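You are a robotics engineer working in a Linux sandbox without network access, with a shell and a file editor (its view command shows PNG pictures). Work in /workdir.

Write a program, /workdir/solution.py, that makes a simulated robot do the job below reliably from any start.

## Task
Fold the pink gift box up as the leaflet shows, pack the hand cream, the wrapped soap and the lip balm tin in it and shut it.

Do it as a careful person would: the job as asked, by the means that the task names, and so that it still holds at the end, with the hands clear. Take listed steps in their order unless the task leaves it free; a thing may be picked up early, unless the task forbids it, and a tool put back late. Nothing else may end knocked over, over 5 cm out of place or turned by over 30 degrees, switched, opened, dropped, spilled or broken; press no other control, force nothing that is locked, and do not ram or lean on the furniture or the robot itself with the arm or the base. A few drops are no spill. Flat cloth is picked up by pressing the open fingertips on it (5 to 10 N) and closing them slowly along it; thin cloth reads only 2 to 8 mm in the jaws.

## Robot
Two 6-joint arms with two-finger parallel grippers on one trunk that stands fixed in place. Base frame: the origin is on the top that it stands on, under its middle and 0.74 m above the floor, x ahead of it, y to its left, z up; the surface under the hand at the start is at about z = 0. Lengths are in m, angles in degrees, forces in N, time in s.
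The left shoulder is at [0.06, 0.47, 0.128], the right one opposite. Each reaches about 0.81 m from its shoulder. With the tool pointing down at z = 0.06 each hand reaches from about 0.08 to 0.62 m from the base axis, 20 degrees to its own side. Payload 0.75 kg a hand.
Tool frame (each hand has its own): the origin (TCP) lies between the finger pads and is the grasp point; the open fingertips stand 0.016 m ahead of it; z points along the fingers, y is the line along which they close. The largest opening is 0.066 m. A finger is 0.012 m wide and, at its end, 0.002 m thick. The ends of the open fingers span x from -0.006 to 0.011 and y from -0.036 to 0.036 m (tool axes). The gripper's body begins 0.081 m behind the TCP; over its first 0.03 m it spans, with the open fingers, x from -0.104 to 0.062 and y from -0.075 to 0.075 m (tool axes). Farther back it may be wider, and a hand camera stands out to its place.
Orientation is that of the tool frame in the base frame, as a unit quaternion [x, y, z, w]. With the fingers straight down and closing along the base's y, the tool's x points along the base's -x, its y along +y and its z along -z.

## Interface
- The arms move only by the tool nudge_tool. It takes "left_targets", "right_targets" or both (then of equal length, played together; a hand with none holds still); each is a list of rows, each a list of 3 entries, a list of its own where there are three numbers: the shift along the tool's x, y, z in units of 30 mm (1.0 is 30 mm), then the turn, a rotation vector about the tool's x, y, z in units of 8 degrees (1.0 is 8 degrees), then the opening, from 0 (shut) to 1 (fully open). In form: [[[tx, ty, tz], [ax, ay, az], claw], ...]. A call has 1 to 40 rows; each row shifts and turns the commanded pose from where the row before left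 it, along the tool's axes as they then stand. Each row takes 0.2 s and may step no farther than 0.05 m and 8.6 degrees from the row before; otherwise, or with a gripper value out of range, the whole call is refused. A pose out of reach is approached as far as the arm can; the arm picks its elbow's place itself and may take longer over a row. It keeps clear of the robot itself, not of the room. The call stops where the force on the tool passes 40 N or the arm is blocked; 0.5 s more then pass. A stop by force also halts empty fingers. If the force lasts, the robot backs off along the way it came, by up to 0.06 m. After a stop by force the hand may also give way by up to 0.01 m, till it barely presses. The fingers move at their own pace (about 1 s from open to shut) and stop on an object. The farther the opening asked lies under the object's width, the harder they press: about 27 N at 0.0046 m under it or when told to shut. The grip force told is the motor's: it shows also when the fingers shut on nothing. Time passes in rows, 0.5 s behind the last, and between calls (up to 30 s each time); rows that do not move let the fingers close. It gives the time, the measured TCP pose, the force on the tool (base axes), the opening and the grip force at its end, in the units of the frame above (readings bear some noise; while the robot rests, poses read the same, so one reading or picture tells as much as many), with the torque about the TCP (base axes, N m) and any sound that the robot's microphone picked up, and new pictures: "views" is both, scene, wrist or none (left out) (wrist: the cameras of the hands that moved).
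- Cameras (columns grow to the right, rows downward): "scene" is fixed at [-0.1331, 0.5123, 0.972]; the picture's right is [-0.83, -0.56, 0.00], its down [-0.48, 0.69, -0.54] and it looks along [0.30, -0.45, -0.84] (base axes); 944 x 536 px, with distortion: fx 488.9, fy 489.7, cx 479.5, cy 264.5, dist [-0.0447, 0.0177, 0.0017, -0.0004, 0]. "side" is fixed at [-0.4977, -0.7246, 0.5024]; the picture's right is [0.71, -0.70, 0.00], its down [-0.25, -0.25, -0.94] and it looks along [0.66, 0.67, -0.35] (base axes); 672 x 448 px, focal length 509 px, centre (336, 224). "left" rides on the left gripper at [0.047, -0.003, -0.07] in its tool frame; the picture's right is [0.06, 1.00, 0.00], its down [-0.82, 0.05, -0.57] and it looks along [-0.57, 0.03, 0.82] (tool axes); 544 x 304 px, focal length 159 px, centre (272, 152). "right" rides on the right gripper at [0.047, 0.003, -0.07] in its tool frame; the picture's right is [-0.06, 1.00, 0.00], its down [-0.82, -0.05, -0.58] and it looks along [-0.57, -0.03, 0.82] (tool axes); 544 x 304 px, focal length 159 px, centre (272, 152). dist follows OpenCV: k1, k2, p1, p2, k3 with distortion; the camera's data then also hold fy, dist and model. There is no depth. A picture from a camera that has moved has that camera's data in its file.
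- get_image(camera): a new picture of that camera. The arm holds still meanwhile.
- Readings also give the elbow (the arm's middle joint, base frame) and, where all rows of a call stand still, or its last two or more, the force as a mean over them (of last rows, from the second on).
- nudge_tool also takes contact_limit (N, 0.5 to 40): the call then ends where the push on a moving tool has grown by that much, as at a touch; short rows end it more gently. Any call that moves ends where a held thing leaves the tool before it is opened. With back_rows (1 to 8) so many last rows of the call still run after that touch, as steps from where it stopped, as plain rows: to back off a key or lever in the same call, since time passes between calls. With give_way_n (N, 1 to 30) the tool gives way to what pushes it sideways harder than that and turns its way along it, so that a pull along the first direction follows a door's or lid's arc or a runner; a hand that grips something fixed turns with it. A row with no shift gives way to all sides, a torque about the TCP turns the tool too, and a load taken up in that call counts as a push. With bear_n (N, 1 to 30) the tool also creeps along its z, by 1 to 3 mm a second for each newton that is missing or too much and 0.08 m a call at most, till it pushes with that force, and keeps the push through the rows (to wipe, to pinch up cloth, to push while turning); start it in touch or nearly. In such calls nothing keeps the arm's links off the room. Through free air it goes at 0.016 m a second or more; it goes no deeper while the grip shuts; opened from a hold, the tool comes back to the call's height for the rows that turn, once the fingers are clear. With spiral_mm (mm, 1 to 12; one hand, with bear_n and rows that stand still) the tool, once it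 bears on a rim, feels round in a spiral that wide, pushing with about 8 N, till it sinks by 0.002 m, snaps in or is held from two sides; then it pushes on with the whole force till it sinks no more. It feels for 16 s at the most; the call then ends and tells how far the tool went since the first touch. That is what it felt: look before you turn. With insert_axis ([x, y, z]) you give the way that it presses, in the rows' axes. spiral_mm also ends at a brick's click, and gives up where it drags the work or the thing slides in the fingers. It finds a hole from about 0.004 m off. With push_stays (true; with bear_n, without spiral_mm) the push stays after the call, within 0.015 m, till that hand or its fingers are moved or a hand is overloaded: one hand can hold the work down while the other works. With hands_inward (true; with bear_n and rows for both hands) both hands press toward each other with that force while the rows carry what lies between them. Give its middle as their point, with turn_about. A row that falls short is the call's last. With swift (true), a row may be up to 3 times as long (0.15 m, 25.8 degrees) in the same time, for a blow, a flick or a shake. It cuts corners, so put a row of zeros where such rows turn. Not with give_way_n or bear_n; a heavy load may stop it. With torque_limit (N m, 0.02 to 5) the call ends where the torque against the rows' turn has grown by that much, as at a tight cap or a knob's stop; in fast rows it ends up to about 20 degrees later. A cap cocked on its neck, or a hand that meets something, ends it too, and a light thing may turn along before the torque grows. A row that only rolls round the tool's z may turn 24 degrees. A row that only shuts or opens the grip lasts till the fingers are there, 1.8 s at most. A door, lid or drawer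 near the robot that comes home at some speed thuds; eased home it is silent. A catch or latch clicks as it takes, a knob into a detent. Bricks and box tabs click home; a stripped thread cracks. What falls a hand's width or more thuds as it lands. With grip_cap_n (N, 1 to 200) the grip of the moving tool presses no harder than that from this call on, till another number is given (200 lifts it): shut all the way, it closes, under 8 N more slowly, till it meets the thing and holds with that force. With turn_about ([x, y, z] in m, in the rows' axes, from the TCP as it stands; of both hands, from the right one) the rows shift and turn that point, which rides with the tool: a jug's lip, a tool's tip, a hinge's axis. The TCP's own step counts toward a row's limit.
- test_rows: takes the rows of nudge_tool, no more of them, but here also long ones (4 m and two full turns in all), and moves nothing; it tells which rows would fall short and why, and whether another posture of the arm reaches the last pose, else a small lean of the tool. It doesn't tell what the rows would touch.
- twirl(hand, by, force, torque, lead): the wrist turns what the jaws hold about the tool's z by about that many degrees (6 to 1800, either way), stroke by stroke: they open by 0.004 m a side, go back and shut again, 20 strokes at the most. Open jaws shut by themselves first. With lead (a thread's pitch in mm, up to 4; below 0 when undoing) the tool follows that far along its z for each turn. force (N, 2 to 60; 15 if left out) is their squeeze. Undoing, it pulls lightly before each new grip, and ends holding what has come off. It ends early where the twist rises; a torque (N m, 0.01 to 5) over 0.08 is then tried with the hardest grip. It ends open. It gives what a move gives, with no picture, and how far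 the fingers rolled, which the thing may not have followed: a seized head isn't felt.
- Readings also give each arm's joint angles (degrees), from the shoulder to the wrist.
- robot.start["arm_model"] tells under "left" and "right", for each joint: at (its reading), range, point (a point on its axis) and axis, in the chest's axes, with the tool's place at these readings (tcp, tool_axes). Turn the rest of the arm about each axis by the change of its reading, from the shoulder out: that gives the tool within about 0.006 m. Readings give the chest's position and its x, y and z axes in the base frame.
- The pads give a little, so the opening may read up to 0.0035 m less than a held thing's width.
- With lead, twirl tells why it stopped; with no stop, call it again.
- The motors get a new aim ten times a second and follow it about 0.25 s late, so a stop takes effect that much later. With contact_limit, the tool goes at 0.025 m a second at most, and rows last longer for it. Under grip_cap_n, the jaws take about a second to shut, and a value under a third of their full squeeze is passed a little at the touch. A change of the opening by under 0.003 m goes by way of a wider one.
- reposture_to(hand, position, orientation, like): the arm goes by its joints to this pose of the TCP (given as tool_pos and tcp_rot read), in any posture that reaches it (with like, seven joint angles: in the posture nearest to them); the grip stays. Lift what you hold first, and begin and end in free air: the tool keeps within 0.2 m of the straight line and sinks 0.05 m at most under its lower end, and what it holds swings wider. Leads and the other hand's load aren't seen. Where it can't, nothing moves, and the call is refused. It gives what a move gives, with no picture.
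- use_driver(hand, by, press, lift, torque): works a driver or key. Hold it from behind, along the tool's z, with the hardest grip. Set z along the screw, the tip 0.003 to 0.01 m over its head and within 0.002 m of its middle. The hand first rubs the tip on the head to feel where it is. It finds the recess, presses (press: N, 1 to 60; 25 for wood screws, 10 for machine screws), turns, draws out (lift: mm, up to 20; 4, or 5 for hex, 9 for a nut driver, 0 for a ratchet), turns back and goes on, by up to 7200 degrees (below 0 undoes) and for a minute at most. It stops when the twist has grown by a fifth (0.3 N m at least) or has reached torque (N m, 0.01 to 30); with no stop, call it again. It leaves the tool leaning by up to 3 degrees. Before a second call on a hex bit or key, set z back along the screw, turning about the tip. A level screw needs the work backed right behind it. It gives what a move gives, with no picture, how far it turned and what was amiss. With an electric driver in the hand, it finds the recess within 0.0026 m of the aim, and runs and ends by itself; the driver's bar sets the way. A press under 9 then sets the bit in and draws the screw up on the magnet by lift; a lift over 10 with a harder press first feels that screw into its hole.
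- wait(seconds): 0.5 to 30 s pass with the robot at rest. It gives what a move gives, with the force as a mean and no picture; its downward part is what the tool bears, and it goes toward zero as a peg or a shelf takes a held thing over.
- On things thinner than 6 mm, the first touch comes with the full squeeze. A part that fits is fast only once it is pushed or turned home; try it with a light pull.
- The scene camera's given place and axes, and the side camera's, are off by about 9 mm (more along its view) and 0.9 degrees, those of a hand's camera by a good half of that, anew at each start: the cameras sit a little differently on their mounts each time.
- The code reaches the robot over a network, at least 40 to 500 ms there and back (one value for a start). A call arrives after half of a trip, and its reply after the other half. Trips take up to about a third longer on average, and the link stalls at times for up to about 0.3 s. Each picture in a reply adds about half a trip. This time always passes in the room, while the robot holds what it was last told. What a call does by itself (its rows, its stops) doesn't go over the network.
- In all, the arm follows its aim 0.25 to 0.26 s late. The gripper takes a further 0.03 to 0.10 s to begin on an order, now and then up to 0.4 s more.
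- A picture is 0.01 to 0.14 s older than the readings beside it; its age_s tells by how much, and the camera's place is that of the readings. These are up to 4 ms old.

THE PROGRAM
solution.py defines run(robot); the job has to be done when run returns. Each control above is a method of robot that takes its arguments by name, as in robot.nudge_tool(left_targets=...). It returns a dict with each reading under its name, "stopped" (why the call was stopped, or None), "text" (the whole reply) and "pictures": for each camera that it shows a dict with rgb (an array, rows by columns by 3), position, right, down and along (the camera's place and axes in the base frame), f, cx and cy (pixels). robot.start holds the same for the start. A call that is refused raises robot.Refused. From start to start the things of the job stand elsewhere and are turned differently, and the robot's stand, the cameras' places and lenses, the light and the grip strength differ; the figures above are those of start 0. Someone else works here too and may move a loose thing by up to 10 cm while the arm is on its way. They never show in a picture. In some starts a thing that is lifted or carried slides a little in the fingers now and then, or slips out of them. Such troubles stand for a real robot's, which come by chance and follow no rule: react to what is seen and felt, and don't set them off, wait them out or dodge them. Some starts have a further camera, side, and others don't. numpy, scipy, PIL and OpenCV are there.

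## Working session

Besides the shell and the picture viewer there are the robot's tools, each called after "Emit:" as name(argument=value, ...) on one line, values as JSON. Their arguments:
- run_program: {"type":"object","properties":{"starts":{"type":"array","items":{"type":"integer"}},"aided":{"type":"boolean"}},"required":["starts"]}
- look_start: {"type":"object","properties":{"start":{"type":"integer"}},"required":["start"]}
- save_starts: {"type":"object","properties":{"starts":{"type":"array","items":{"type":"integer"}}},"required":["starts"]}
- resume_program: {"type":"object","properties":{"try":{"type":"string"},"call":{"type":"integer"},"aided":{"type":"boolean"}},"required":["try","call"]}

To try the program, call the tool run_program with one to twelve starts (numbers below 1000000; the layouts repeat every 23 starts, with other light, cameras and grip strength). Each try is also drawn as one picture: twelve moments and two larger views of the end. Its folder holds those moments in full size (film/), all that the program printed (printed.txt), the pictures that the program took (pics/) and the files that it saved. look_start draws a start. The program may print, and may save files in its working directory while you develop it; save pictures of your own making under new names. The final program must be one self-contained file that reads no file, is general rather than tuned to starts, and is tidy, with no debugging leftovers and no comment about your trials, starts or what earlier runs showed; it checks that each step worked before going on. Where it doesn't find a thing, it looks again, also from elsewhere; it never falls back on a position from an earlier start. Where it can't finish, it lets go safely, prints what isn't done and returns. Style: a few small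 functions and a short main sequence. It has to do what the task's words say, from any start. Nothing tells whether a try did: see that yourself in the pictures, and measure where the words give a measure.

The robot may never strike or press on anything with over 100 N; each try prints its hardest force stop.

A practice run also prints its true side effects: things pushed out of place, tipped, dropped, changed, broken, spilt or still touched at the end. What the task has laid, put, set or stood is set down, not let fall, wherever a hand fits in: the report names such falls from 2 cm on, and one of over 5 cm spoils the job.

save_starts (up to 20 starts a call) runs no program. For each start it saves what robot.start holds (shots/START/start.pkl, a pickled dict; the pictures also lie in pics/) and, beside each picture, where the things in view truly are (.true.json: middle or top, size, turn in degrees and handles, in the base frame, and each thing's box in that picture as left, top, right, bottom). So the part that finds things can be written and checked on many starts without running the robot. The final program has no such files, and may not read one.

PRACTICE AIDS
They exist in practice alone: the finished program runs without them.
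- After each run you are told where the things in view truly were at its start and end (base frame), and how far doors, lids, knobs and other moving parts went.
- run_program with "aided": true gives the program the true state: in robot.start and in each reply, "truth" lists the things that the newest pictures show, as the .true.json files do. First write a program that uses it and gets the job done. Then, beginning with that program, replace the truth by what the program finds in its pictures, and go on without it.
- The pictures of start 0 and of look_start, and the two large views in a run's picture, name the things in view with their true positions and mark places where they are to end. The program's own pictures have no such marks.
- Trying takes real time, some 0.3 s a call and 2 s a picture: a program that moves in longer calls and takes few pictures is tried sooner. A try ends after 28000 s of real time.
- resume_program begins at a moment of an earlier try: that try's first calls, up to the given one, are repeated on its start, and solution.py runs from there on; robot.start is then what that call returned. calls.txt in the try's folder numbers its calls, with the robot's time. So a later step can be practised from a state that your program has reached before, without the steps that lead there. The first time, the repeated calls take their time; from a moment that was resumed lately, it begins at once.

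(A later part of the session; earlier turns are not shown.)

```bash
cd /workdir && cp -r src dev/src_093 && wc -l src/*.py && cat mk.sh && cat src/c_job.py
```

```text
  256 src/a_arm.py
  380 src/b_see.py
  629 src/c_job.py
 1265 total
#!/bin/sh
cd /workdir; mkdir -p dev/state; cp -n runs/*/state/*.pk2 dev/state/ 2>/dev/null
if [ "$1" = final ]; then cat src/a_arm.py src/b_see.py src/c_job.py > solution.py; else cat src/a_arm.py src/b_see.py src/c_job.py dev/h2.py dev/x.py > solution.py; fi; python -m py_compile solution.py


# ---------------------------------------------------------------- working at the box

def chained(start, way):
    """The way with each pose in whichever of its two half turns follows on from the pose before."""
    poses = [start]
    for pose in way:
        poses.append(pose if np.sum(pose.axes[:, :2] * poses[-1].axes[:, :2]) > 0 else pose.half_turned())
    return poses[1:]


def drawn_back(arm, height):
    """The hand's aim drawn back along the fingers to this height, and set more upright if the arm needs that."""
    pose = arm.aim.shifted(arm.aim.axes[:, 2] / arm.aim.axes[2, 2] * max(0, height - arm.aim.tips[2]))
    for _ in range(4):
        if not arm.reaches(pose):
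            pose.axes = Rotation.from_rotvec(np.cross(Z, pose.axes[:, 2]) / 4).as_matrix() @ pose.axes
    return pose


def route(arm, goal, height, eye=None):
    """A way up, across and down to the goal, which ends with the camera toward eye or the arm's own end."""
    if goal.axes[:, 0] @ (vec(-0.3, np.sign(SHOULDER[arm.side][1]), 0) if eye is None else eye) < 0:
        goal = goal.half_turned()
    first, last = drawn_back(arm, height), goal.shifted(Z * max(0, height - goal.tips[2]))
    way = [arm.aim.shifted(0 * Z), first]
    for part in (1 / 3, 2 / 3):
        pose, swung = first.toward(last, part), arm.tool((1 - part) * arm.joints(first) + part * arm.joints(last))
        pose.axes = swung[:3, :3]
        if not arm.reaches(pose):
            pose.tips[:2] = moved(swung, FINGERTIPS)[:2]
        way.append(pose)
    return way + [last, goal]


class Bench:
    """The arms, the cameras and the box. The front arm faces the front wall, the back arm the lid."""

    def __init__(self, robot):
        self.robot, self.arms, self.box = robot, Arms(robot), Box(200, 0)
        self.front, self.back, self.inward = self.arms.left, self.arms.right, 1
        self.cameras = {arm: HandCamera(arm, robot.start["pictures"][arm.side]) for arm in (self.front, self.back)}
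        self.scene_pose = self.surveyed = None
        self.locked = False

    def orient(self):
        """Deal out the arms' roles. Inward is the sign of the box's x on the side of the trunk."""
        self.inward = 1 if cos(self.box.state[2]) < 0 else -1
        self.front, self.back = (self.arms.left, self.arms.right)[::self.inward]
        self.front.room_behind = 65

    def end(self, arm):
        """The sign of the box's y at this arm's end."""
        return 1 if arm is self.back else -1

    def pose(self, at, down, across, gap=0, force=0 * X, finger=0):
        """A pose given in the box's axes, with the jaws' middle or one finger (1 or -1) at that point."""
        z, axes = unit(down), self.box.pose[:3, :3]
        y = unit(across - z * (z @ across))
        return Pose(moved(self.box.pose, vec(*at) + finger * y * gap / 2),
                    axes @ np.column_stack([np.cross(y, z), y, z]), gap, axes @ force)

    def go(self, arm, *way, pace=10):
        self.arms.move({arm: chained(arm.aim, way)}, pace)

    def together(self, *pairs, pace=10):
        """Move both hands through pairs of poses, the front hand's first."""
        self.arms.move({arm: chained(arm.aim, way) for arm, way in zip((self.front, self.back), zip(*pairs))}, pace)

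    def braced(self, arm, *way, pace=10):
        """Move one hand while the other, which holds the box down, leans against its push."""
        held = (self.front if arm is self.back else self.back).aim
        self.together(*[(Pose(held.tips, held.axes, held.gap, held.force * Z - pose.force * vec(0.5, 0.5, 0)),
                         pose)[::self.end(arm)] for pose in way], pace=pace)

    def travel(self, arm, goal, height=90, eye=None):
        self.arms.move({arm: route(arm, goal, height, eye)}, 30)

    def hover(self, places, lean=0, tilt=0, turn=0):
        """Hold each hand of places open at its point, whose y is counted toward the front arm."""
        ways = {}
        for arm, (x, y, z) in places.items():
            own = np.sign(SHOULDER[arm.side][1])
            axes = rot(X, -own * lean) @ rot(Y, tilt) @ rot(Z, own * turn) @ np.column_stack([own * Y, own * X, -Z])
            ways[arm] = route(arm, Pose((x, y * self.inward, z), axes, WIDEST), min(z, 100), axes[:, 0])
        self.arms.move(ways, 30)

    def hold(self, arm, x, y, force, lean=35, height=3):
        """Press on the card at this point."""
        down, z = (0, -self.end(arm) * sin(lean), -cos(lean)), height + 5 * sin(lean)
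        self.travel(arm, self.pose((x, y, z + 20), down, X), 110)
        self.go(arm, self.pose((x, y, z + 1), down, X), self.pose((x, y, z), down, X, 0, -force * Z), pace=6)

    def lower(self, arm, way):
        """Go from pose to pose till the hand bears on something, and tell whether it stayed free."""
        for pose in way:
            if arm.force[2] < 7:
                self.go(arm, pose)
        return arm.force[2] < 7

    def park(self):
        self.hover({self.front: (320, 330, 200), self.back: (320, -330, 200)})

    def wait(self, seconds):
        self.arms.call("wait", seconds=seconds)

    def picture(self, camera):
        return View(self.robot.get_image(camera=camera)["pictures"][camera])

    def view(self, arm=None):
        """A new, calibrated view from this arm's camera or, with none, from the scene camera."""
        if arm:
            return self.cameras[arm].place(self.picture(arm.side))
        view = self.picture("scene")
        view.place(self.scene_pose, self.box.pose[:3, 3], 2.5, 0.3)
        return view

    def look(self, *arms):
        """Find the box anew, and tell how far it has moved."""
        before = self.box.state[:3].copy()
        if not self.box.track([self.view(arm) for arm in (None, *arms)]):
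            raise Failed("the box can't be made out")
        return np.linalg.norm((self.box.state[:3] - before) * vec(1, 1, 2))

    def survey(self, behind=295):
        """Look at the box with both hands above it, the back one this far behind, unless that has just been done."""
        if self.surveyed == (self.front.aim, self.back.aim):
            return
        if self.box["back wall"] < 25:
            self.hover({self.front: (180, 85, 170), self.back: (180, -behind, 170)})
        else:
            self.hover({self.back: (180, -305, 110)}, 11)
            self.hover({self.front: (180, 85, 170)})
        for arm in (self.front, self.back):
            self.arms.anchor(arm)
        self.look(self.front, self.back)
        self.surveyed = self.front.aim, self.back.aim

    def pin(self, arm, *where):
        """Hold the box down, and make sure with the other hand's camera that it lies where it lay."""
        self.hold(arm, *where)
        if self.look(self.front if arm is self.back else self.back) > 15:
            raise Failed("the box has moved")

    def slide(self, way):
        """Shift and turn the box with both hands pressed on it."""
        def presses(z, force=0):
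            return [self.pose((0, spot, z), (0, -0.25 * np.sign(spot), -1), X, 0, -force * Z)
                    for spot in (-110 if self.box["front wall"] < 5 else -50, 170)]

        for arm, pose in zip((self.front, self.back), presses(25)):
            self.travel(arm, pose, 110)
        pairs = [presses(6), presses(5, 8), presses(5, 8)]
        for _ in range(4):
            self.box.state[:3] += way / 4
            pairs.append(presses(5, 8))
            for last, new in zip(*pairs[-2:]):
                last.force = new.force = 4.5 * unit(new.tips - last.tips) - 8 * Z
        self.together(*pairs, presses(6), presses(30), pace=6)

    def astride(self, z, gap=0, force=0):
        """The pose that has the upright front wall between the jaws."""
        return self.pose((0, -84.8, z), -Z, Y, gap, -force * Z)

    def tow(self, way):
        """Shift and turn the box by its front wall."""
        self.travel(self.front, self.astride(70, 36), 110, -X)
        poses = [self.astride(30, 36), *[self.astride(30)] * 4]
        for _ in range(4):
            self.box.state[:3] += way / 4
            poses.append(self.astride(30, 0, 2))
        self.go(self.front, *poses, *[self.astride(30, 30)] * 3, self.astride(80, 30), pace=7)

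    def bring(self, x, y, leeway=1.0):
        """Put the box in this place, square between the arms."""
        for tries in range(5):
            self.survey()
            way = vec(x, y * self.inward, 90 + 90 * self.inward) - self.box.state[:3]
            way[2] = (way[2] + 180) % 360 - 180
            if np.all(abs(way) < vec(6, 9, 3) * (leeway + tries / 4)):
                return
            (self.tow if self.locked else self.slide)(way)
        raise Failed("the box doesn't slide into place")

    def back_off(self):
        """Set down what the hands hold, let go and draw them back."""
        for arm in (self.front, self.back):
            try:
                if arm.width > arm.aim.gap + 20:
                    self.lower(arm, [arm.aim.shifted(-drop * Z) for drop in np.arange(0, arm.aim.tips[2] - 5, 4)])
                loose = Pose(arm.aim.tips, arm.aim.axes, min(arm.width + 10, WIDEST))
                self.go(arm, arm.aim.shifted(0 * Z), loose, loose)
                self.go(arm, drawn_back(arm, min(arm.aim.tips[2] + 60, 150)))
                self.arms.anchor(arm)
            except (Failed, self.robot.Refused) as trouble:
                print(f"The {arm.side} hand is not free: {trouble}")


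# ---------------------------------------------------------------- the steps

def find_blank(bench):
    """Find the flat box in a picture of the scene camera, and give that view."""
    box, view, fits = bench.box, bench.picture("scene"), []
    rough = box.search(view, range(0, 360, 10), 300)
    for box.state in (rough[0], next(state for state in rough if cos(state[2] - rough[0][2]) < 0)):
        box.state, tried = box.search(view, range(-9, 10, 3), 40)[0], copy.copy(view)
        fits.append((box.fit([tried], np.r_[30, 30, 10, np.zeros(len(PANELS))]), box.state, tried))
    agree, box.state, view = max(fits, key=lambda fit: fit[0])
    if agree < 150:
        bench.park()
        raise Failed("the flat box is not in view")
    return view


def take_bearings(bench):
    """Find the flat box, and calibrate the arms and the cameras on it."""
    box, scene = bench.box, find_blank(bench)
    scene_from_box = np.linalg.inv(box.pose) @ scene.pose
    bench.orient()
    shots = {bench.back: [], bench.front: []}
    for arm in shots:
        arm.recalibrate(np.zeros(6))
    for x, y, z, *stance in ((180, -90, 180, 0, 0, 0), (250, -130, 130, 20, 0, 25), (240, -10, 150, 0, 10, -20),
                             (130, 0, 130, -5, -10, 60), (130, -70, 110, 10, 0, -10), (200, -130, 140, 5, -15, 80)):
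        bench.hover({bench.front: (x, y + 160, z), bench.back: (x, y - 160, z)}, *stance)
        for arm in shots:
            shots[arm].append(bench.picture(arm.side))
    scene = find_blank(bench)
    if np.linalg.norm((np.linalg.inv(box.pose) @ scene.pose @ np.linalg.inv(scene_from_box))[:2, 3]) > 6:
        raise Failed("the box has moved")
    scene_from_box = np.linalg.inv(box.pose) @ scene.pose
    shots = {bench.cameras[arm]: views for arm, views in shots.items()}
    for camera, views in shots.items():
        camera.find_mount(views)
    calibrate(box, shots, (55, 40, 30, 20, 14, 9, 6, 4, 3))
    calibrate(box, shots, (12, 8, 5, 4, 3, 3))
    bench.scene_pose = box.pose @ scene_from_box


class Edge:
    """The free edge of a panel that lies on the table, which a hand swings up about its crease."""

    def __init__(self, bench, arm, panel, y, width):
        _, crease, self.out, _ = PANELS[panel]
        self.bench, self.arm, self.pivot, self.width = bench, arm, crease + vec(0, y, 1.5), width

    def at(self, angle):
        """The edge's lower corner, and the directions outward along the panel and across it."""
        along, across = self.out * cos(angle) + Z * sin(angle), Z * cos(angle) - self.out * sin(angle)
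        return self.pivot + self.width * along - 1.5 * across, along, across

    def pry(self, push):
        """Press the shut fingers against the cut edge and lift it till it takes a set. Tell whether they held on."""
        bench, arm, out, sideways, z = self.bench, self.arm, self.out, abs(self.out[0]) * Y, 1

        def pose(angle, lift=0, push=0, off=1, above=0):
            corner, along, across = self.at(angle)
            return bench.pose(corner + off * out + (z + above) * Z, 0.07 * out - Z - 0.21 * sideways,
                              out + 0.09 * sideways, 0, lift * across - push * along)

        bench.travel(arm, pose(0, off=10, above=20), 80)
        bench.go(arm, pose(0, off=9, above=6), pose(0, -5, off=9), pace=5)
        z += arm.settle()
        bench.braced(arm, pose(0, -9, 4, 9), pose(0, -9, 4), *[pose(0, lift, push) for lift in range(-9, -1)], pace=3)
        beyond = (arm.actual().tips - arm.aim.tips) @ bench.box.pose[:3, :3]
        self.pivot[1] += abs(out[1]) * np.clip(beyond[1], 0, 3)
        bench.braced(arm, *[pose(angle, 200 / self.width * min(1, angle / 15), push) for angle in np.linspace(0, 45, 5)],
                     pace=6)
        held = np.linalg.norm(arm.actual().tips - arm.aim.tips) < 12
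        bench.braced(arm, pose(45), pose(35, off=17))
        return held

    def hooked(self, angle, lift=0, off=0, above=0):
        """The pose that has the inside of one open finger behind the edge."""
        lean, gap = np.interp(angle, (60, 120), (20, 48)), np.interp(angle, (45, 110), (WIDEST, 30))
        corner, along, across = self.at(angle)
        down = -self.out * sin(lean) - Z * cos(lean)
        point = corner + 11 * (down if angle + lean < 90 else -along) + off * self.out + above * Z
        return self.bench.pose(point, down, Z * sin(lean) - self.out * cos(lean), gap, lift * across, 1)

    def reach_behind(self, angle):
        self.bench.travel(self.arm, self.hooked(angle, off=14, above=25), self.arm.aim.tips[2])
        self.bench.go(self.arm, self.hooked(angle, off=12), pace=6)

    def overfold(self, start, to):
        """Card springs back, so fold it far beyond square and keep it there for a while."""
        angles = [start, *(angle for angle in (30, 45, 65, 80, 90, 110, 130) if start < angle < to), to]
        self.bench.go(self.arm, *[self.hooked(angle, 160 / self.width) for angle in angles],
                      self.hooked(to, 320 / self.width), pace=6)
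        self.bench.wait(12)
        self.bench.go(self.arm, *map(self.hooked, (120, 90, 65)), self.hooked(65, above=50))


def stand_up(bench, panel, y, width, to, least):
    """Crease a panel with the back hand so that it stands upright."""
    edge, angle = Edge(bench, bench.back, panel, y, width), bench.box[panel]
    bench.box.expect({panel: 90})
    if angle < 10 and not any(edge.pry(14) for _ in range(3)):
        raise Failed(f"the fingers slip off the {panel}")
    edge.reach_behind(max(17, angle - 15))
    edge.overfold(max(17, angle - 15), to + 6 * (angle > 65))
    bench.survey()
    if bench.box[panel] < least:
        raise Failed(f"the {panel} doesn't stand up")


def named(sign, panel):
    return ("left " if sign < 0 else "right ") + panel


def raise_side(bench, near):
    """Fold up the side near the trunk (1) or far from it (-1)."""
    sign = near * bench.inward
    bench.bring(*((200, -55) if near > 0 else (165, -75)))
    bench.pin(bench.front, -sign * (25 + 20 * near), 32 + 10 * near, 24)
    for ear in ("front ear", "back ear"):
        bench.box[named(sign, ear)] = -15
    stand_up(bench, named(sign, "side"), 64, 51, 155 + 3 * near, 83)


def turn_ear(bench, arm, sign):
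    """Pinch an ear from above, twist it far inward and bring it back to square."""
    end = bench.end(arm)

    def pose(angle, gap=0, above=0, off=0):
        along = rot(Z, end * sign * angle) @ (end * Y)
        across = np.cross(Z, along)
        return bench.pose(vec(87 * sign, 83.2 * end - 1.6, 38 + above) + 32 * along - off * end * sign * across, -Z, across, gap)

    way = [pose(0, 56, 30, 8), pose(0, 56, 0, 8), pose(0), pose(0), pose(0), *map(pose, np.linspace(19, 153, 8))]
    way = min((chained(first, way) for first in (way[0], way[0].half_turned())),
              key=lambda way: abs(np.unwrap([arm.joints(pose)[5] for pose in way], period=360)).max())
    bench.travel(arm, way[0], 90, way[0].axes[:, 0])
    bench.go(arm, *way[1:])
    bench.wait(8)
    bench.go(arm, *map(pose, (132, 111, 90)), pose(90, 24), pose(90, 24), pose(90, 24, 30))


def turn_ears(bench, which):
    arm, holder, y = (bench.back, bench.front, -110) if which == "back" else (bench.front, bench.back, 115)
    ears = {sign: named(sign, which + " ear") for sign in (bench.inward, -bench.inward)}
    bench.bring(200, -55, leeway=2.5)
    bench.pin(holder, 0, y, 12)
    for sign, ear in ears.items():
        if bench.box[ear] < 60:
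            bench.box.expect({ear: 90})
            turn_ear(bench, arm, sign)
    bench.survey()
    if min(bench.box[ear] for ear in ears.values()) < 60:
        raise Failed("an ear sticks out")


def raise_front(bench):
    """Swing the front wall up against the ears."""
    arm, start = bench.front, max(0, bench.box["front wall"] - 19)
    edge = Edge(bench, arm, "front wall", 0, 108)

    def behind(angle, off=2):
        lean, (corner, along, across) = np.interp(angle, (45, 90), (0, 18)), edge.at(angle)
        depth = np.interp(angle, (0, 25, 55, 80), (4, 9, 10, 18))
        return bench.pose(corner - depth * along - off * Y, (0, sin(lean), -cos(lean)), Y, 0, 1.5 * across)

    if bench.box["front wall"] < 9:
        edge.pry(11)
        bench.go(arm, behind(25, 28), behind(start, 20))
    else:
        bench.travel(arm, behind(start, 30), 120)
    bench.go(arm, *[behind(angle) for angle in (start, 12, 25, 40, 55, 68, 80, 90) if angle >= start], pace=8)


def roll_front(bench):
    """Roll the inner wall over the ears till both walls lie between the jaws."""
    def pose(angle):
        lean = np.interp(angle, (90, 160), (30, 0))
        along, across = vec(0, sin(angle), cos(angle)), vec(0, cos(angle), -sin(angle))
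        return bench.pose(vec(0, -83, 52) + 40 * along, (0, sin(lean), -cos(lean)), vec(0, cos(lean), sin(lean)),
                          min(WIDEST, (40 * sin(angle) + 10) / cos(lean)), 3 * across, -1)

    if bench.box["front wall"] > 25 and bench.box["wall top"] + bench.box["inner wall"] > 60:
        outside, upright = (bench.pose((0, y, 33), (0, sin(46), -cos(46)), Y, WIDEST, finger=1) for y in (-145, -93))
        bench.travel(bench.front, outside, 120, -X)
        bench.go(bench.front, upright, pace=5)
    else:
        raise_front(bench)
        bench.go(bench.front, *map(pose, (20, 45, 70)), pace=5)
    bench.go(bench.front, *map(pose, (80, 90, 110, 130, 150, 165)), pace=5)


def pinch_front(bench):
    """Pinch the doubled wall at its foot, with a new grip whenever it sticks, and bear down till both tabs click."""
    arm, astride = bench.front, bench.astride
    for _ in range(16):
        if arm.width > 10:
            bench.go(arm, *[astride(7, arm.width + 3.5)] * 2)
            bench.go(arm, *[astride(16, 7)] * 4)
        elif bench.arms.clicks < 2:
            bench.go(arm, *[astride(15, 7, 26)] * 15, pace=2)
    gap = max(30, arm.width + 10)
    bench.go(arm, astride(15, 7, 8), *[astride(16, gap)] * 3, astride(80, gap))


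def lock_front(bench):
    """Double the front wall over the ears and press its tabs home."""
    box = bench.box
    bench.bring(200, -55, leeway=2.5)
    bench.pin(bench.back, 0, 50, 20)
    box.expect({panel: box[panel] for panel in ("front wall", "wall top", "inner wall")})
    if box["front wall"] < 72:
        bench.arms.clicks = 0
        roll_front(bench)
        box["front wall"], box["wall top"], box["inner wall"] = 90, 82, 98
        pinch_front(bench)
    bench.hold(bench.front, 0, -83, 28, 10, 54)
    bench.wait(12)
    if bench.arms.clicks < 2:
        raise Failed("the tabs don't click home")
    bench.locked, box.unsure = True, []


def set_lid_ajar(bench):
    """Tip the tray back by a side while the back wall is held down, so that the lid then stays clear of the table."""
    arm = bench.front

    def pose(angle, gap=0, above=0):
        return bench.pose(vec(81.5 * bench.inward, 85, above) + rot(X, -angle) @ vec(0, -135, 32), -Z, X, gap)

    bench.travel(arm, pose(0, 40, 40))
    bench.hold(bench.back, 0, 108, 24)
    bench.box.expect({"back wall": 13})
    bench.go(arm, pose(0, 40), *map(pose, (0, 0, 0, 15, 30, 43)))
    bench.wait(6)
    bench.go(arm, pose(15), pose(15, 30), pose(15, 30), pose(15, 30, 50))
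    bench.survey()
    if bench.box["back wall"] < 7:
        raise Failed("the lid still lies on the table")


def on_lid(bench, angle, reach, lean, force=1, off=0, outward=0):
    """The pose that has the shut fingers on the lid's outside, this far from its hinge, at this angle to the table."""
    along, across = vec(0, cos(angle), sin(angle)), vec(0, -sin(angle), cos(angle))
    hinge = vec(-bench.inward * outward, 85, 1.5) + rot(X, min(angle, 90)) @ (50.9 * Y)
    return bench.pose(hinge + reach * along - (3 + off) * across, (0, -sin(lean), -cos(lean)), X, 0, force * across)


def raise_lid(bench, reach, seconds):
    """Fold the back wall up with the lid, pushing this far from the lid's hinge."""
    def pose(angle):
        return on_lid(bench, angle, reach, 45, 1, np.interp(angle, (8, 40), (13, 0)), 25)

    bench.bring(200, 74, leeway=1.2)
    if bench.box["back wall"] < 7:
        set_lid_ajar(bench)
    bench.pin(bench.front, 0, -35, 16, 23)
    bench.box.expect({"back wall": 48})
    bench.travel(bench.back, on_lid(bench, 8, reach + 38, 45, 0, 16, 25))
    bench.go(bench.back, *map(pose, (8, 25, 40, 55, 70, 80, 90, 103)))
    bench.wait(seconds)
    bench.go(bench.back, *map(pose, (90, 75, 60, 45, 35)))
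    bench.survey()
    if bench.box["back wall"] < 30:
        raise Failed("the lid doesn't stay up")


def raise_flap(bench):
    """Lead the lid down with the flap between the open jaws, press it on the table and crease the flap."""
    arm = bench.back

    def pose(angle, reach=203):
        return bench.pose(85 * Y + rot(X, angle) @ (reach * Y), (0, -sin(38), -cos(38)), Y, 52, finger=1)

    bench.bring(200, 74, leeway=1.2)
    if bench.box["back wall"] < 7:
        set_lid_ajar(bench)
    bench.pin(bench.front, 0, -35, 16, 23)
    start = bench.box["back wall"] + 5
    bench.box.expect({"back wall": 15, "flap": 78})
    bench.travel(arm, pose(start, 285), 170, -X)
    bench.go(arm, *map(pose, np.linspace(start, 12.3, 4)))
    bench.hold(bench.front, 0, 168, 24, 28)
    Edge(bench, arm, "flap", 0, 43).overfold(30, 134)
    bench.survey(200)
    if bench.box["flap"] < 65:
        raise Failed("the flap doesn't stand up")


def raise_wing(bench, near):
    sign = near * bench.inward
    bench.bring(171 + 5 * near, 66)
    bench.hold(bench.front, -sign * (26 + 12 * near), 188, 24, 28)
    stand_up(bench, named(sign, "wing"), 240, 43, 151, 85)


def over(arm, gift):
    """The pose of the open hand over a gift, leaning along it and away from the shoulder as far as the arm needs."""
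    outward = np.degrees(np.arctan2(*(gift.state[:2] - SHOULDER[arm.side][:2])[::-1]))
    heading = gift.state[2] + 180 * (cos(gift.state[2] - outward) < 0)
    poses = [Pose((*gift.state[:2], 70), rot(Z, heading) @ rot(Y, 180 + lean), WIDEST) for lean in (18, 22, 26, 30, 35)]
    return next((pose for pose in poses if arm.reaches(pose.shifted(5 * Z))), poses[-1])


def approach(bench, gift):
    """Find a gift, from several places if need be, and go on till the hand's camera shows it under the hand."""
    arm = bench.front
    for x, y in ((160, 240), (180, 60), (260, 260), (90, 200), (250, 150)):
        bench.hover({arm: (x, y, 120)}, -24)
        for _ in range(4):
            if not gift.find(bench.view(arm)):
                break
            goal, last = over(arm, gift), arm.aim
            bench.arms.move({arm: [goal]}, 20)
            if last.steps_to(goal, 10) == 1:
                return
    raise Failed("it is not in view")


def pick(bench, gift):
    """Lift a gift. The jaws open only a little wider than it and feel their way down, as another may lie close by."""
    approach(bench, gift)
    arm, axes, low = bench.front, bench.front.aim.axes, gift.state[3] + 6.5
    for play, aside in ((14, 0), (7, 0), (8, 3), (8, -3), (30, 0)):
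        spot, gap = vec(*gift.state[:2], 0) + aside * axes[:, 1], min(gift.width + play, WIDEST)
        bench.go(arm, Pose(spot + 38 * Z, axes, gap))
        if bench.lower(arm, [Pose(spot + z * Z, axes, gap) for z in np.arange(27, low + 3, -3.5)]):
            bench.go(arm, *[Pose(spot + low * Z, axes, gap) for gap in (gap, gap, 0, 0, 0)])
            bench.go(arm, arm.aim.shifted(26 * Z))
            return
    raise Failed("the fingers don't get down beside it")


def pack(bench, gift, across, along, turn):
    """Set a gift down in the box, this far from the middle toward the far side and the lid, turned from crosswise."""
    arm = bench.front

    def held(z, along=along, turn=turn):
        heading = bench.box.state[2] + (turn - 90) * bench.inward
        return Pose(moved(bench.box.pose, vec(-bench.inward * across, along, z)),
                    rot(Z, heading - np.degrees(np.arctan2(axes[1, 1], axes[0, 1]))) @ axes, 0)

    bench.bring(180, -15, leeway=2)
    if gift.is_in(bench.box, bench.view(arm)):
        return
    pick(bench, gift)
    axes = arm.aim.axes
    for way in ([held(80, -135, 0)], [held(80), held(32)]):
        if arm.width < 12:
            raise Failed("it is not in the hand")
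        bench.arms.move({arm: way})
    bench.lower(arm, map(held, (26, 20, 15, 11, 8)))
    loose = Pose(arm.aim.tips, arm.aim.axes, min(arm.width + 11, WIDEST))
    bench.go(arm, *[loose] * 4, loose.shifted(Z * (78 - loose.tips[2])))
    bench.survey()
    if not gift.is_in(bench.box, bench.view(arm)):
        raise Failed("it is not in the box")


def shut(bench):
    """Lower the lid, tuck its flap in behind the front wall and press it home."""
    front, back, box = bench.front, bench.back, bench.box

    def lid(angle, force=1):
        return on_lid(bench, angle, np.interp(angle, (115, 158), (135, 90)), np.interp(angle, (90, 170), (55, 20)), force)

    def finger(at, force=0 * X):
        return bench.pose(at, (0, sin(42), -cos(42)), Y, 0, force)

    def flap(angle, fold, force=0, off=0):
        return finger(vec(0, 79 - off, 52.4) + rot(X, angle) @ (163 * Y + rot(X, fold) @ (24 * Y)), force * Y)

    bench.survey()
    if box["lid"] < 70:
        bench.bring(180, -15, leeway=2)
    start = np.clip(box["back wall"] - 13, 28, 75)
    box.expect({"lid": 92, "back wall": 88})
    bench.travel(front, finger((0, -82, 75)), 90, -X)
    bench.go(front, finger((0, -82, 56)), finger((0, -82, 55), -10 * Z), pace=6)
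    bench.go(back, *[lid(angle) for angle in (start, 55, 70, 85, 100, 115, 130, 145) if angle >= start], pace=7)
    bench.go(front, finger((0, -82, 58)), finger((0, -100, 66)), flap(158, 75, off=20), pace=6)
    bench.go(back, lid(158), pace=7)
    bench.go(front, flap(158, 115, 3), pace=4)
    bench.together((flap(169, 112, 3), lid(169, 2)), pace=4)
    bench.go(front, flap(169, 90, off=20))
    bench.go(back, lid(180, 12), pace=4)
    bench.wait(25)
    bench.go(back, *[lid(angle, 0) for angle in (180, 170, 160, 140)])
    bench.wait(15)
    bench.survey()
    if box["back wall"] + box["lid"] < 175:
        raise Failed("the lid doesn't stay down")


STEPS = (("find the box", take_bearings),
         ("fold up the far side", raise_side, -1),
         ("fold up the near side", raise_side, 1),
         ("turn in the back ears", turn_ears, "back"),
         ("turn in the front ears", turn_ears, "front"),
         ("lock the front wall", lock_front),
         ("fold up the back wall", raise_lid, 183, 1),
         ("fold the flap", raise_flap),
         ("fold the near wing", raise_wing, 1),
         ("fold the far wing", raise_wing, -1),
         ("stand the lid up again", raise_lid, 140, 15),
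         ("pack the hand cream", pack, Gift("green", 90, 30), -3, 32, 0),
         ("pack the soap", pack, Gift("purple", 70, 44), 25, -26, 90),
         ("pack the lip balm", pack, Gift("gold", 53, 53), -31, -22, 0),
         ("shut the box", shut),
         ("take the hands away", Bench.park))


def attempt(bench, name, step, *arguments):
    for _ in range(10):
        try:
            step(bench, *arguments)
            return True
        except (Failed, bench.robot.Refused) as trouble:
            print(f"Trying to {name}: {trouble}")
            bench.back_off()
    return False


def run(robot):
    bench = Bench(robot)
    for arm in (bench.front, bench.back):
        bench.arms.anchor(arm)
    for i, step in enumerate(STEPS):
        if not attempt(bench, *step):
            print("Not done:", "; ".join(name for name, *_ in STEPS[i:]))
            return
    print("The box is folded, packed and shut.")
```

```bash
cd /workdir && cat src/a_arm.py
```

```text
"""Folds the pink gift box as its leaflet shows, packs the three gifts and shuts it.

Lengths are in mm, angles in degrees and forces in N.
"""
import copy
import functools
import re

import cv2
import numpy as np
from scipy.ndimage import map_coordinates
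from scipy.optimize import least_squares
from scipy.spatial.transform import Rotation

X, Y, Z = np.eye(3)


class Failed(Exception):
    """A step did not work."""


def vec(*values):
    return np.array(values, float)


def unit(v):
    return np.asarray(v, float) / np.linalg.norm(v)


def sin(angle):
    return np.sin(np.radians(angle))


def cos(angle):
    return np.cos(np.radians(angle))


def rot(axis, angle):
    """The matrix of a turn about a unit axis."""
    k = np.array([[0, -axis[2], axis[1]], [axis[2], 0, -axis[0]], [-axis[1], axis[0], 0]])
    return np.eye(3) + sin(angle) * k + (1 - cos(angle)) * k @ k


def frame(axes, origin):
    m = np.eye(4)
    m[:3, :3], m[:3, 3] = axes, origin
    return m


def small_move(six, pivot=0 * X):
    """The frame of a shift and a rotation vector."""
    turn = cv2.Rodrigues(np.radians(six[3:]))[0]
    return frame(turn, six[:3] + pivot - turn @ pivot)


def moved(m, points):
    return points @ m[:3, :3].T + m[:3, 3]


# ---------------------------------------------------------------- the arms

SHOULDER = {"left": vec(60, 470, 128), "right": vec(60, -470, 128)}
JOINT_AXES = (Z, Y, Y, X, Y, X)
LINKS = (0 * X, vec(59.55, 0, 300), 200 * X, 100 * X, 104.7 * X, 95 * X)
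FLANGE = np.column_stack([-Z, Y, X])
JOINT_RANGE = vec((-172, -60, -86, -172, 8, -172), (172, 68, 86, 172, 124, 172))
OFFSET_SPREAD = vec(1, 0.7, 0.7, 2, 2, 2)
STIFFNESS = vec(2400, 7400, 4400, 1900, 1900, 600)  # N mm a degree
FINGERTIPS = vec(3, 0, 16)  # midway between them, in the tool's axes
WIDEST = 66


def chain(side, q):
    """TCP, tool axes, and a point on each joint's axis with that axis."""
    p, axes, points, hinges = SHOULDER[side], np.eye(3), [], []
    for axis, link, angle in zip(JOINT_AXES, LINKS, q):
        points.append(p)
        hinges.append(axes @ axis)
        axes = axes @ rot(axis, angle)
        p = p + axes @ link
    return p, axes @ FLANGE, np.array(points), np.array(hinges)


def joints_for(side, p, axes):
    """The joint angles, elbow up, that give this TCP and these tool axes."""
    w = p - 199.7 * axes[:, 2] - SHOULDER[side]
    out, span, upper = np.hypot(w[0], w[1]), np.linalg.norm(w), np.linalg.norm(LINKS[1])
    rise = np.arctan2(w[2], out) + np.arccos(min(1, (upper**2 + span**2 - 300**2) / (2 * upper * span)))
    fore = np.degrees(np.arctan2(w[2] - upper * np.sin(rise), out - upper * np.cos(rise)))
    waist = np.degrees(np.arctan2(w[1], w[0]))
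    shoulder = np.degrees(np.arctan2(300, 59.55) - rise)
    m = (rot(Z, waist) @ rot(Y, -fore)).T @ axes @ FLANGE.T
    wrist = np.degrees([np.arctan2(m[1, 0], -m[2, 0]), np.arccos(m[0, 0]), np.arctan2(m[0, 1], m[0, 2])])
    return vec(waist, shoulder, -fore - shoulder, *wrist)


def friction_band(side, q):
    """By how much the command has to lead each joint to move it backward and forward."""
    p, _, points, hinges = chain(side, q)
    moment = 0.8 * points[2] + 1.5 * points[4] + 0.5 * p - 2.8 * points[0]
    load = abs(np.cross(hinges[1], moment)[2]) * 0.00981
    return (vec(-0.17, -0.5 - 0.198 * load, -0.73, -0.2, -0.22, -0.2),
            vec(0.15, 0.5 - 0.072 * load, 0.07, 0.15, 0.22, 0.2))


class Pose:
    """A hand's aim: the point between its fingertips, its axes, its opening and the force it exerts."""

    def __init__(self, tips, axes, gap, force=(0, 0, 0)):
        self.tips, self.axes, self.gap, self.force = vec(*tips), axes, gap, vec(*force)

    def toward(self, other, part):
        turn = Rotation.from_matrix(self.axes.T @ other.axes).as_rotvec()
        return Pose(self.tips + part * (other.tips - self.tips),
                    self.axes @ Rotation.from_rotvec(part * turn).as_matrix(),
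                    self.gap + part * (other.gap - self.gap),
                    self.force + part * (other.force - self.force))

    def steps_to(self, other, pace):
        turn = np.degrees(Rotation.from_matrix(self.axes.T @ other.axes).magnitude())
        return int(np.ceil(max(np.linalg.norm(other.tips - self.tips) / pace, turn / min(7, pace),
                               abs(other.gap - self.gap) / 12, np.linalg.norm(other.force - self.force) / 4, 1)))

    def shifted(self, by):
        return Pose(self.tips + by, self.axes, self.gap)

    def half_turned(self):
        return Pose(self.tips, self.axes * vec(-1, -1, 1), self.gap, self.force)


class Arm:
    """Turns aims into rows for nudge_tool, allowing for the joints' offsets, friction and softness."""

    def __init__(self, side, reply):
        self.side, self.offsets, self.room_behind = side, np.zeros(6), 300
        self.read(reply)
        self.restart(min(self.width, WIDEST))

    def read(self, reply):
        self.tcp = 1000 * vec(*reply[self.side + "_tool_pos"])
        self.axes = Rotation.from_quat(reply[self.side + "_tcp_rot"]).as_matrix()
        self.q = joints_for(self.side, self.tcp, self.axes)
        self.width = 1000 * reply[self.side + "_grip_width"]
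        self.force, self.posture = vec(*reply[self.side + "_wrist_force"]), reply[self.side + "_joint angles"]

    def tool(self, q):
        """The tool's true frame at these readings of the joints."""
        return frame(*chain(self.side, q + self.offsets)[1::-1])

    def actual(self):
        return Pose(moved(self.tool(self.q), FINGERTIPS), self.tool(self.q)[:3, :3], self.width)

    def recalibrate(self, offsets):
        self.offsets = offsets
        self.aim = Pose(moved(self.tool(self.wanted), FINGERTIPS), self.tool(self.wanted)[:3, :3], self.aim.gap)

    def restart(self, gap):
        """Take the measured pose for the commanded one, as the robot does after a stop."""
        self.sent, self.wanted, self.lead = (self.tcp, self.axes), self.q, np.zeros(6)
        self.aim = self.actual()
        self.aim.gap = gap

    def settle(self):
        """Take the height at which a pressing hand has come to rest for its aim, and tell the difference."""
        rise = self.actual().tips[2] - self.aim.tips[2]
        self.aim = Pose(self.aim.tips + rise * Z, self.aim.axes, self.aim.gap, self.aim.force)
        self.wanted = self.joints(self.aim)
        return rise

    def joints(self, pose):
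        return joints_for(self.side, pose.tips - pose.axes @ FINGERTIPS, pose.axes) - self.offsets

    def reaches(self, pose):
        """Whether the joints allow the pose, with the elbow clear of what stands behind the arm."""
        q = self.joints(pose)
        elbow_back = 300 * sin(-q[1]) * abs(sin(q[0]))
        return bool(np.all(q > JOINT_RANGE[0]) and np.all(q < JOINT_RANGE[1]) and elbow_back < self.room_behind)

    def command(self, pose):
        """The TCP and axes to command next so that the hand comes to this pose."""
        q = self.joints(pose)
        back, forth = friction_band(self.side, q)
        _, _, points, hinges = chain(self.side, q)
        q += np.cross(hinges, pose.tips - points) @ pose.force / STIFFNESS
        self.lead = np.clip(self.lead + (q - self.wanted) * (forth - back) / 0.25, back, forth)
        self.wanted, self.aim = q, pose
        return chain(self.side, q + self.lead)[:2]

    def rows_needed(self, command):
        turn = np.degrees(Rotation.from_matrix(self.sent[1].T @ command[1]).magnitude())
        return int(max(np.linalg.norm(command[0] - self.sent[0]) // 48, turn // 8.4)) + 1

    def rows(self, command, count):
        (p, axes), self.sent = self.sent, command
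        turn = Rotation.from_matrix(axes.T @ command[1]).as_rotvec() / count
        claw = float(np.clip(self.aim.gap / WIDEST, 0, 1))
        return [[((axes @ Rotation.from_rotvec(i * turn).as_matrix()).T @ (command[0] - p) / count / 30).tolist(),
                 (np.degrees(turn) / 8).tolist(), claw] for i in range(count)]


class Arms:
    """Both arms, moved singly or together."""

    def __init__(self, robot):
        self.robot, self.clicks = robot, 0
        self.left, self.right = Arm("left", robot.start), Arm("right", robot.start)

    def call(self, control, **arguments):
        """Use a control that moves or waits, count the clicks heard, and tell what cut it short if anything did."""
        reply = getattr(self.robot, control)(**arguments)
        self.clicks += reply["text"].count("click")
        cut = reply["stopped"] or ("out of reach" in reply["text"] and "a pose was out of reach")
        for arm in (self.left, self.right):
            arm.read(reply)
            if cut:
                arm.restart(arm.aim.gap)
        return cut

    def anchor(self, arm):
        """Give an arm in free air a commanded pose that is known, as rows only add to it and their errors add up."""
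        self.call("reposture_to", hand=arm.side, position=(arm.sent[0] / 1000).tolist(),
                  orientation=Rotation.from_matrix(arm.sent[1]).as_quat().tolist(), like=list(arm.posture))

    def move(self, ways, pace=10):
        """Lead each arm of ways through its list of poses, by at most pace mm a row."""
        for arm, way in ways.items():
            for pose in way:
                if not arm.reaches(pose):
                    raise Failed(f"the {arm.side} hand can't reach {pose.tips.round()} with joints {arm.joints(pose).round()}")
        steps, starts = [], [arm.aim for arm in ways]
        for goals in zip(*ways.values()):
            count = max(start.steps_to(goal, pace) for start, goal in zip(starts, goals))
            steps += [{arm: start.toward(goal, (i + 1) / count) for arm, start, goal in zip(ways, starts, goals)}
                      for i in range(count)]
            starts = goals
        while steps:
            steps = steps[self.play(steps):]

    def play(self, steps):
        """Send as many of the steps as one call takes, and tell how many were done."""
        rows, step_of_row = {arm: [] for arm in steps[0]}, []
        for done, step in enumerate(steps, 1):
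            commands = {arm: arm.command(pose) for arm, pose in step.items()}
            count = max(arm.rows_needed(command) for arm, command in commands.items())
            for arm, command in commands.items():
                rows[arm] += arm.rows(command, count)
            step_of_row += [done] * count
            if len(step_of_row) > 35:
                break
        cut = self.call("nudge_tool", **{arm.side + "_targets": some for arm, some in rows.items()})
        if cut and "left the tool" in cut:
            row = re.search(r"row (\d+)", cut)
            return step_of_row[int(row[1]) - 1] if row else done
        if cut:
            raise Failed(cut)
        return done
```

```bash
cd /workdir && cat dev/prystat.py; python dev/prystat.py 092,093 "far side" | tail -50; ls runs | tail -20; cat su.sh; cat ll.sh
```

```text
import re,glob,sys,numpy as np
np.set_printoptions(precision=1,suppress=True,linewidth=200)
rows=[]
for d in sorted(sum((glob.glob('runs/%s_*'%p) for p in sys.argv[1].split(',')),[])):
    L=open(d+'/log.txt').read().split('\n'); mark=''; cur=[]; err=None; off=None
    for l in L:
        if l.startswith('MARK'): mark=l[5:].split(' call')[0]
        if l.startswith('offsets'): off=[float(v) for v in re.findall(r'\[(.*?)\]',l)[1].split()]
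        if l.startswith('  look'): err=[float(v) for v in re.search(r'err \[(.*?)\]',l)[1].split()]
        if 'stand_up' in l and 'pry' in l:
            m=re.search(r'B\[(.*?)\] e\[(.*?)\] w\S+ f\[(.*?)\]',l)
            if not m: continue
            v=[np.array([float(x) for x in g.split()]) for g in m.groups()]
            if 'travel' in l: cur=[v]; continue
            cur.append(v)
            if len(cur)==4:
                s=np.sign(v[0][0]); kind={'find the box':'far side','fold up the far side':'near side','lock the front wall':'near wing','fold the near wing':'far wing'}.get(mark,mark)
                ang=re.search(r' [LR][SW]=(\d+)',l)
                rows.append((kind,d[5:].replace('_start',':'),s,cur[1][1][2],cur[1][2][2],cur[2][1]*[s,1,1],cur[2][2]*[s,1,1],v[1]*[s,1,1],v[2]*[s,1,1],int(ang[1]) if ang else 0,err[0]))
for kind in sys.argv[2].split(','):
    print(kind)
    for r in sorted((r for r in rows if r[0]==kind),key=lambda r:(r[7][0]<-8,r[1])): print(*[str(x).replace('. ',' ').replace('.]',']') for x in r[1:]])
for k in ('far side','near side','near wing','far wing'): print(k,sum(r[7][0]<-8 for r in rows if r[0]==k),'slips of',sum(r[0]==k for r in rows))
far side
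092:118 -1.0 1.3 13.0 [-1.5  3.9  0.5] [15  3 -2] [-2.6  3.9 -0.2] [13 -3  4] 45 -0.3
092:119 -1.0 2.3 17.0 [0.3 5.3 0.5] [14  6 -1] [-2.3  5   0.6] [12 -1  4] 46 -1.7
092:120 -1.0 1.8 18.0 [-0.5  3.9  0.6] [13  5 -1] [-2.5  3.5  0.3] [14  0  4] 46 -2.7
092:121 -1.0 0.0 11.0 [-2   3.1  0.6] [13  4 -2] [-3   3.5  0 ] [14 -1  5] 45 1.3
092:122 -1.0 2.6 14.0 [1.1 5  1.4] [15  6  1] [-4.9  4  -1.3] [12 -1  4] 52 2.6
092:123 -1.0 2.7 18.0 [-0.6  4.9  0.8] [14  6  0] [-5.4  4.4 -1.4] [11 -1  3] 50 2.8
092:124 -1.0 1.3 17.0 [0.3 3.9 1 ] [16  3 -1] [-1.9  3.7  0.5] [14  0  4] 46 -1.6
092:125 -1.0 2.1 20.0 [-0.5  4.3  0.5] [14  5  0] [-5.4  3.4 -1 ] [12 -1  5] 51 8.3
093:126 1.0 2.3 12.0 [-1   3.2  0.2] [14  4 -1] [-3.5  2.8 -0.1] [13 -1  4] 47 -2.4
093:127 1.0 2.1 16.0 [1.2 3.7 0.1] [16  3 -2] [-0.7  3.7  0.2] [14 -1  5] 46 3.8
093:133 1.0 2.7 17.0 [-1.1  3.5  0.7] [15  5 -2] [-2.4  3.6 -0.2] [12 -3  3] 45 3.9
092:122 -1.0 2.4 17.0 [1.9 4.5 0.8] [16  6 -2] [-17.5   2.4  -8.6] [ 1 -2 -1] 5 2.6
092:123 -1.0 2.4 18.0 [-1   4.3  0.4] [14  4 -2] [-18.6   2.3  -8.8] [ 2 -3 -1] 4 2.8
092:125 -1.0 2.1 18.0 [0.2 3.9 0.3] [15  6 -1] [-17.3   3.1  -9.6] [ 1 -3 -1] 5 8.3
093:118 -1.0 1.4 19.0 [-1.4  3.8  1 ] [15  2 -2] [-16.2   2.6  -3.8] [ 1 -2 -1] 16 -2.0
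093:118 -1.0 1.4 18.0 [-0.4  5.4  1.9] [12  8  2] [-10.3   4.5  -4.8] [ 7 -1  2] 62 -2.0
093:118 -1.0 1.1 17.0 [-2.7  4   5.3] [12  6  5] [-13.7   3.3  -7.6] [ 6 -5 -2] 68 -2.0
093:122 -1.0 2.2 20.0 [1.1 4.5 0.9] [17  4  0] [-15.5   1.6  -3.5] [ 1 -2 -1] 16 2.4
093:122 -1.0 2.2 22.0 [1.5 4.2 3.2] [13  9  3] [-10.2   2.9  -4.7] [ 7 -1  2] 64 2.4
093:125 -1.0 2.1 21.0 [-0.3  3.7  0.2] [15  5 -1] [-13.1   2.4  -2.2] [ 1 -2  1] 16 8.0
093:125 -1.0 2.0 16.0 [0.4 5.1 1.7] [15  8  3] [-12.4   3.7  -4.2] [ 8 -3  3] 65 8.0
093:125 -1.0 2.0 20.0 [-2   2.8  5.2] [11  6  5] [-14.3   3.4  -8.4] [ 7 -5  0] 70 8.0
far side 11 slips of 22
near side 7 slips of 19
near wing 0 slips of 0
far wing 0 slips of 14
089_start114
089_start115
089_start116
089_start117
090_start100
091_start100
092_start118
092_start119
092_start120
092_start121
092_start122
092_start123
092_start124
092_start125
093_start118
093_start122
093_start125
093_start126
093_start127
093_start133
#!/bin/sh
# troubles in the last N runs
cd /workdir; for d in $(ls -d runs/* | tail -${1:-12}); do echo "== $d $(grep MARK $d/log.txt | tail -1 | cut -c6-50) |$(grep '^  look' $d/log.txt | tail -1 | sed 's/.*\]//')"; grep "!!\|GAVE\|   >" $d/log.txt | grep -v "click, click" | sed 's/(the readings.*//' | tr -s ' ' | cut -c1-150 | uniq; done
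#!/bin/sh
# tail of the last run's log
cd /workdir; d=${3:-$(ls runs | tail -1)}; echo $d; grep -v "look:\|hover:\|${2:-zzzz}" runs/$d/log.txt | sed 's/[a-zA-Z_]*:[0-9]*>//;s/>braced[^ ]*//;s/(the readings.*//' | tr -s ' ' | cut -c1-170 | tail -${1:-22}
```

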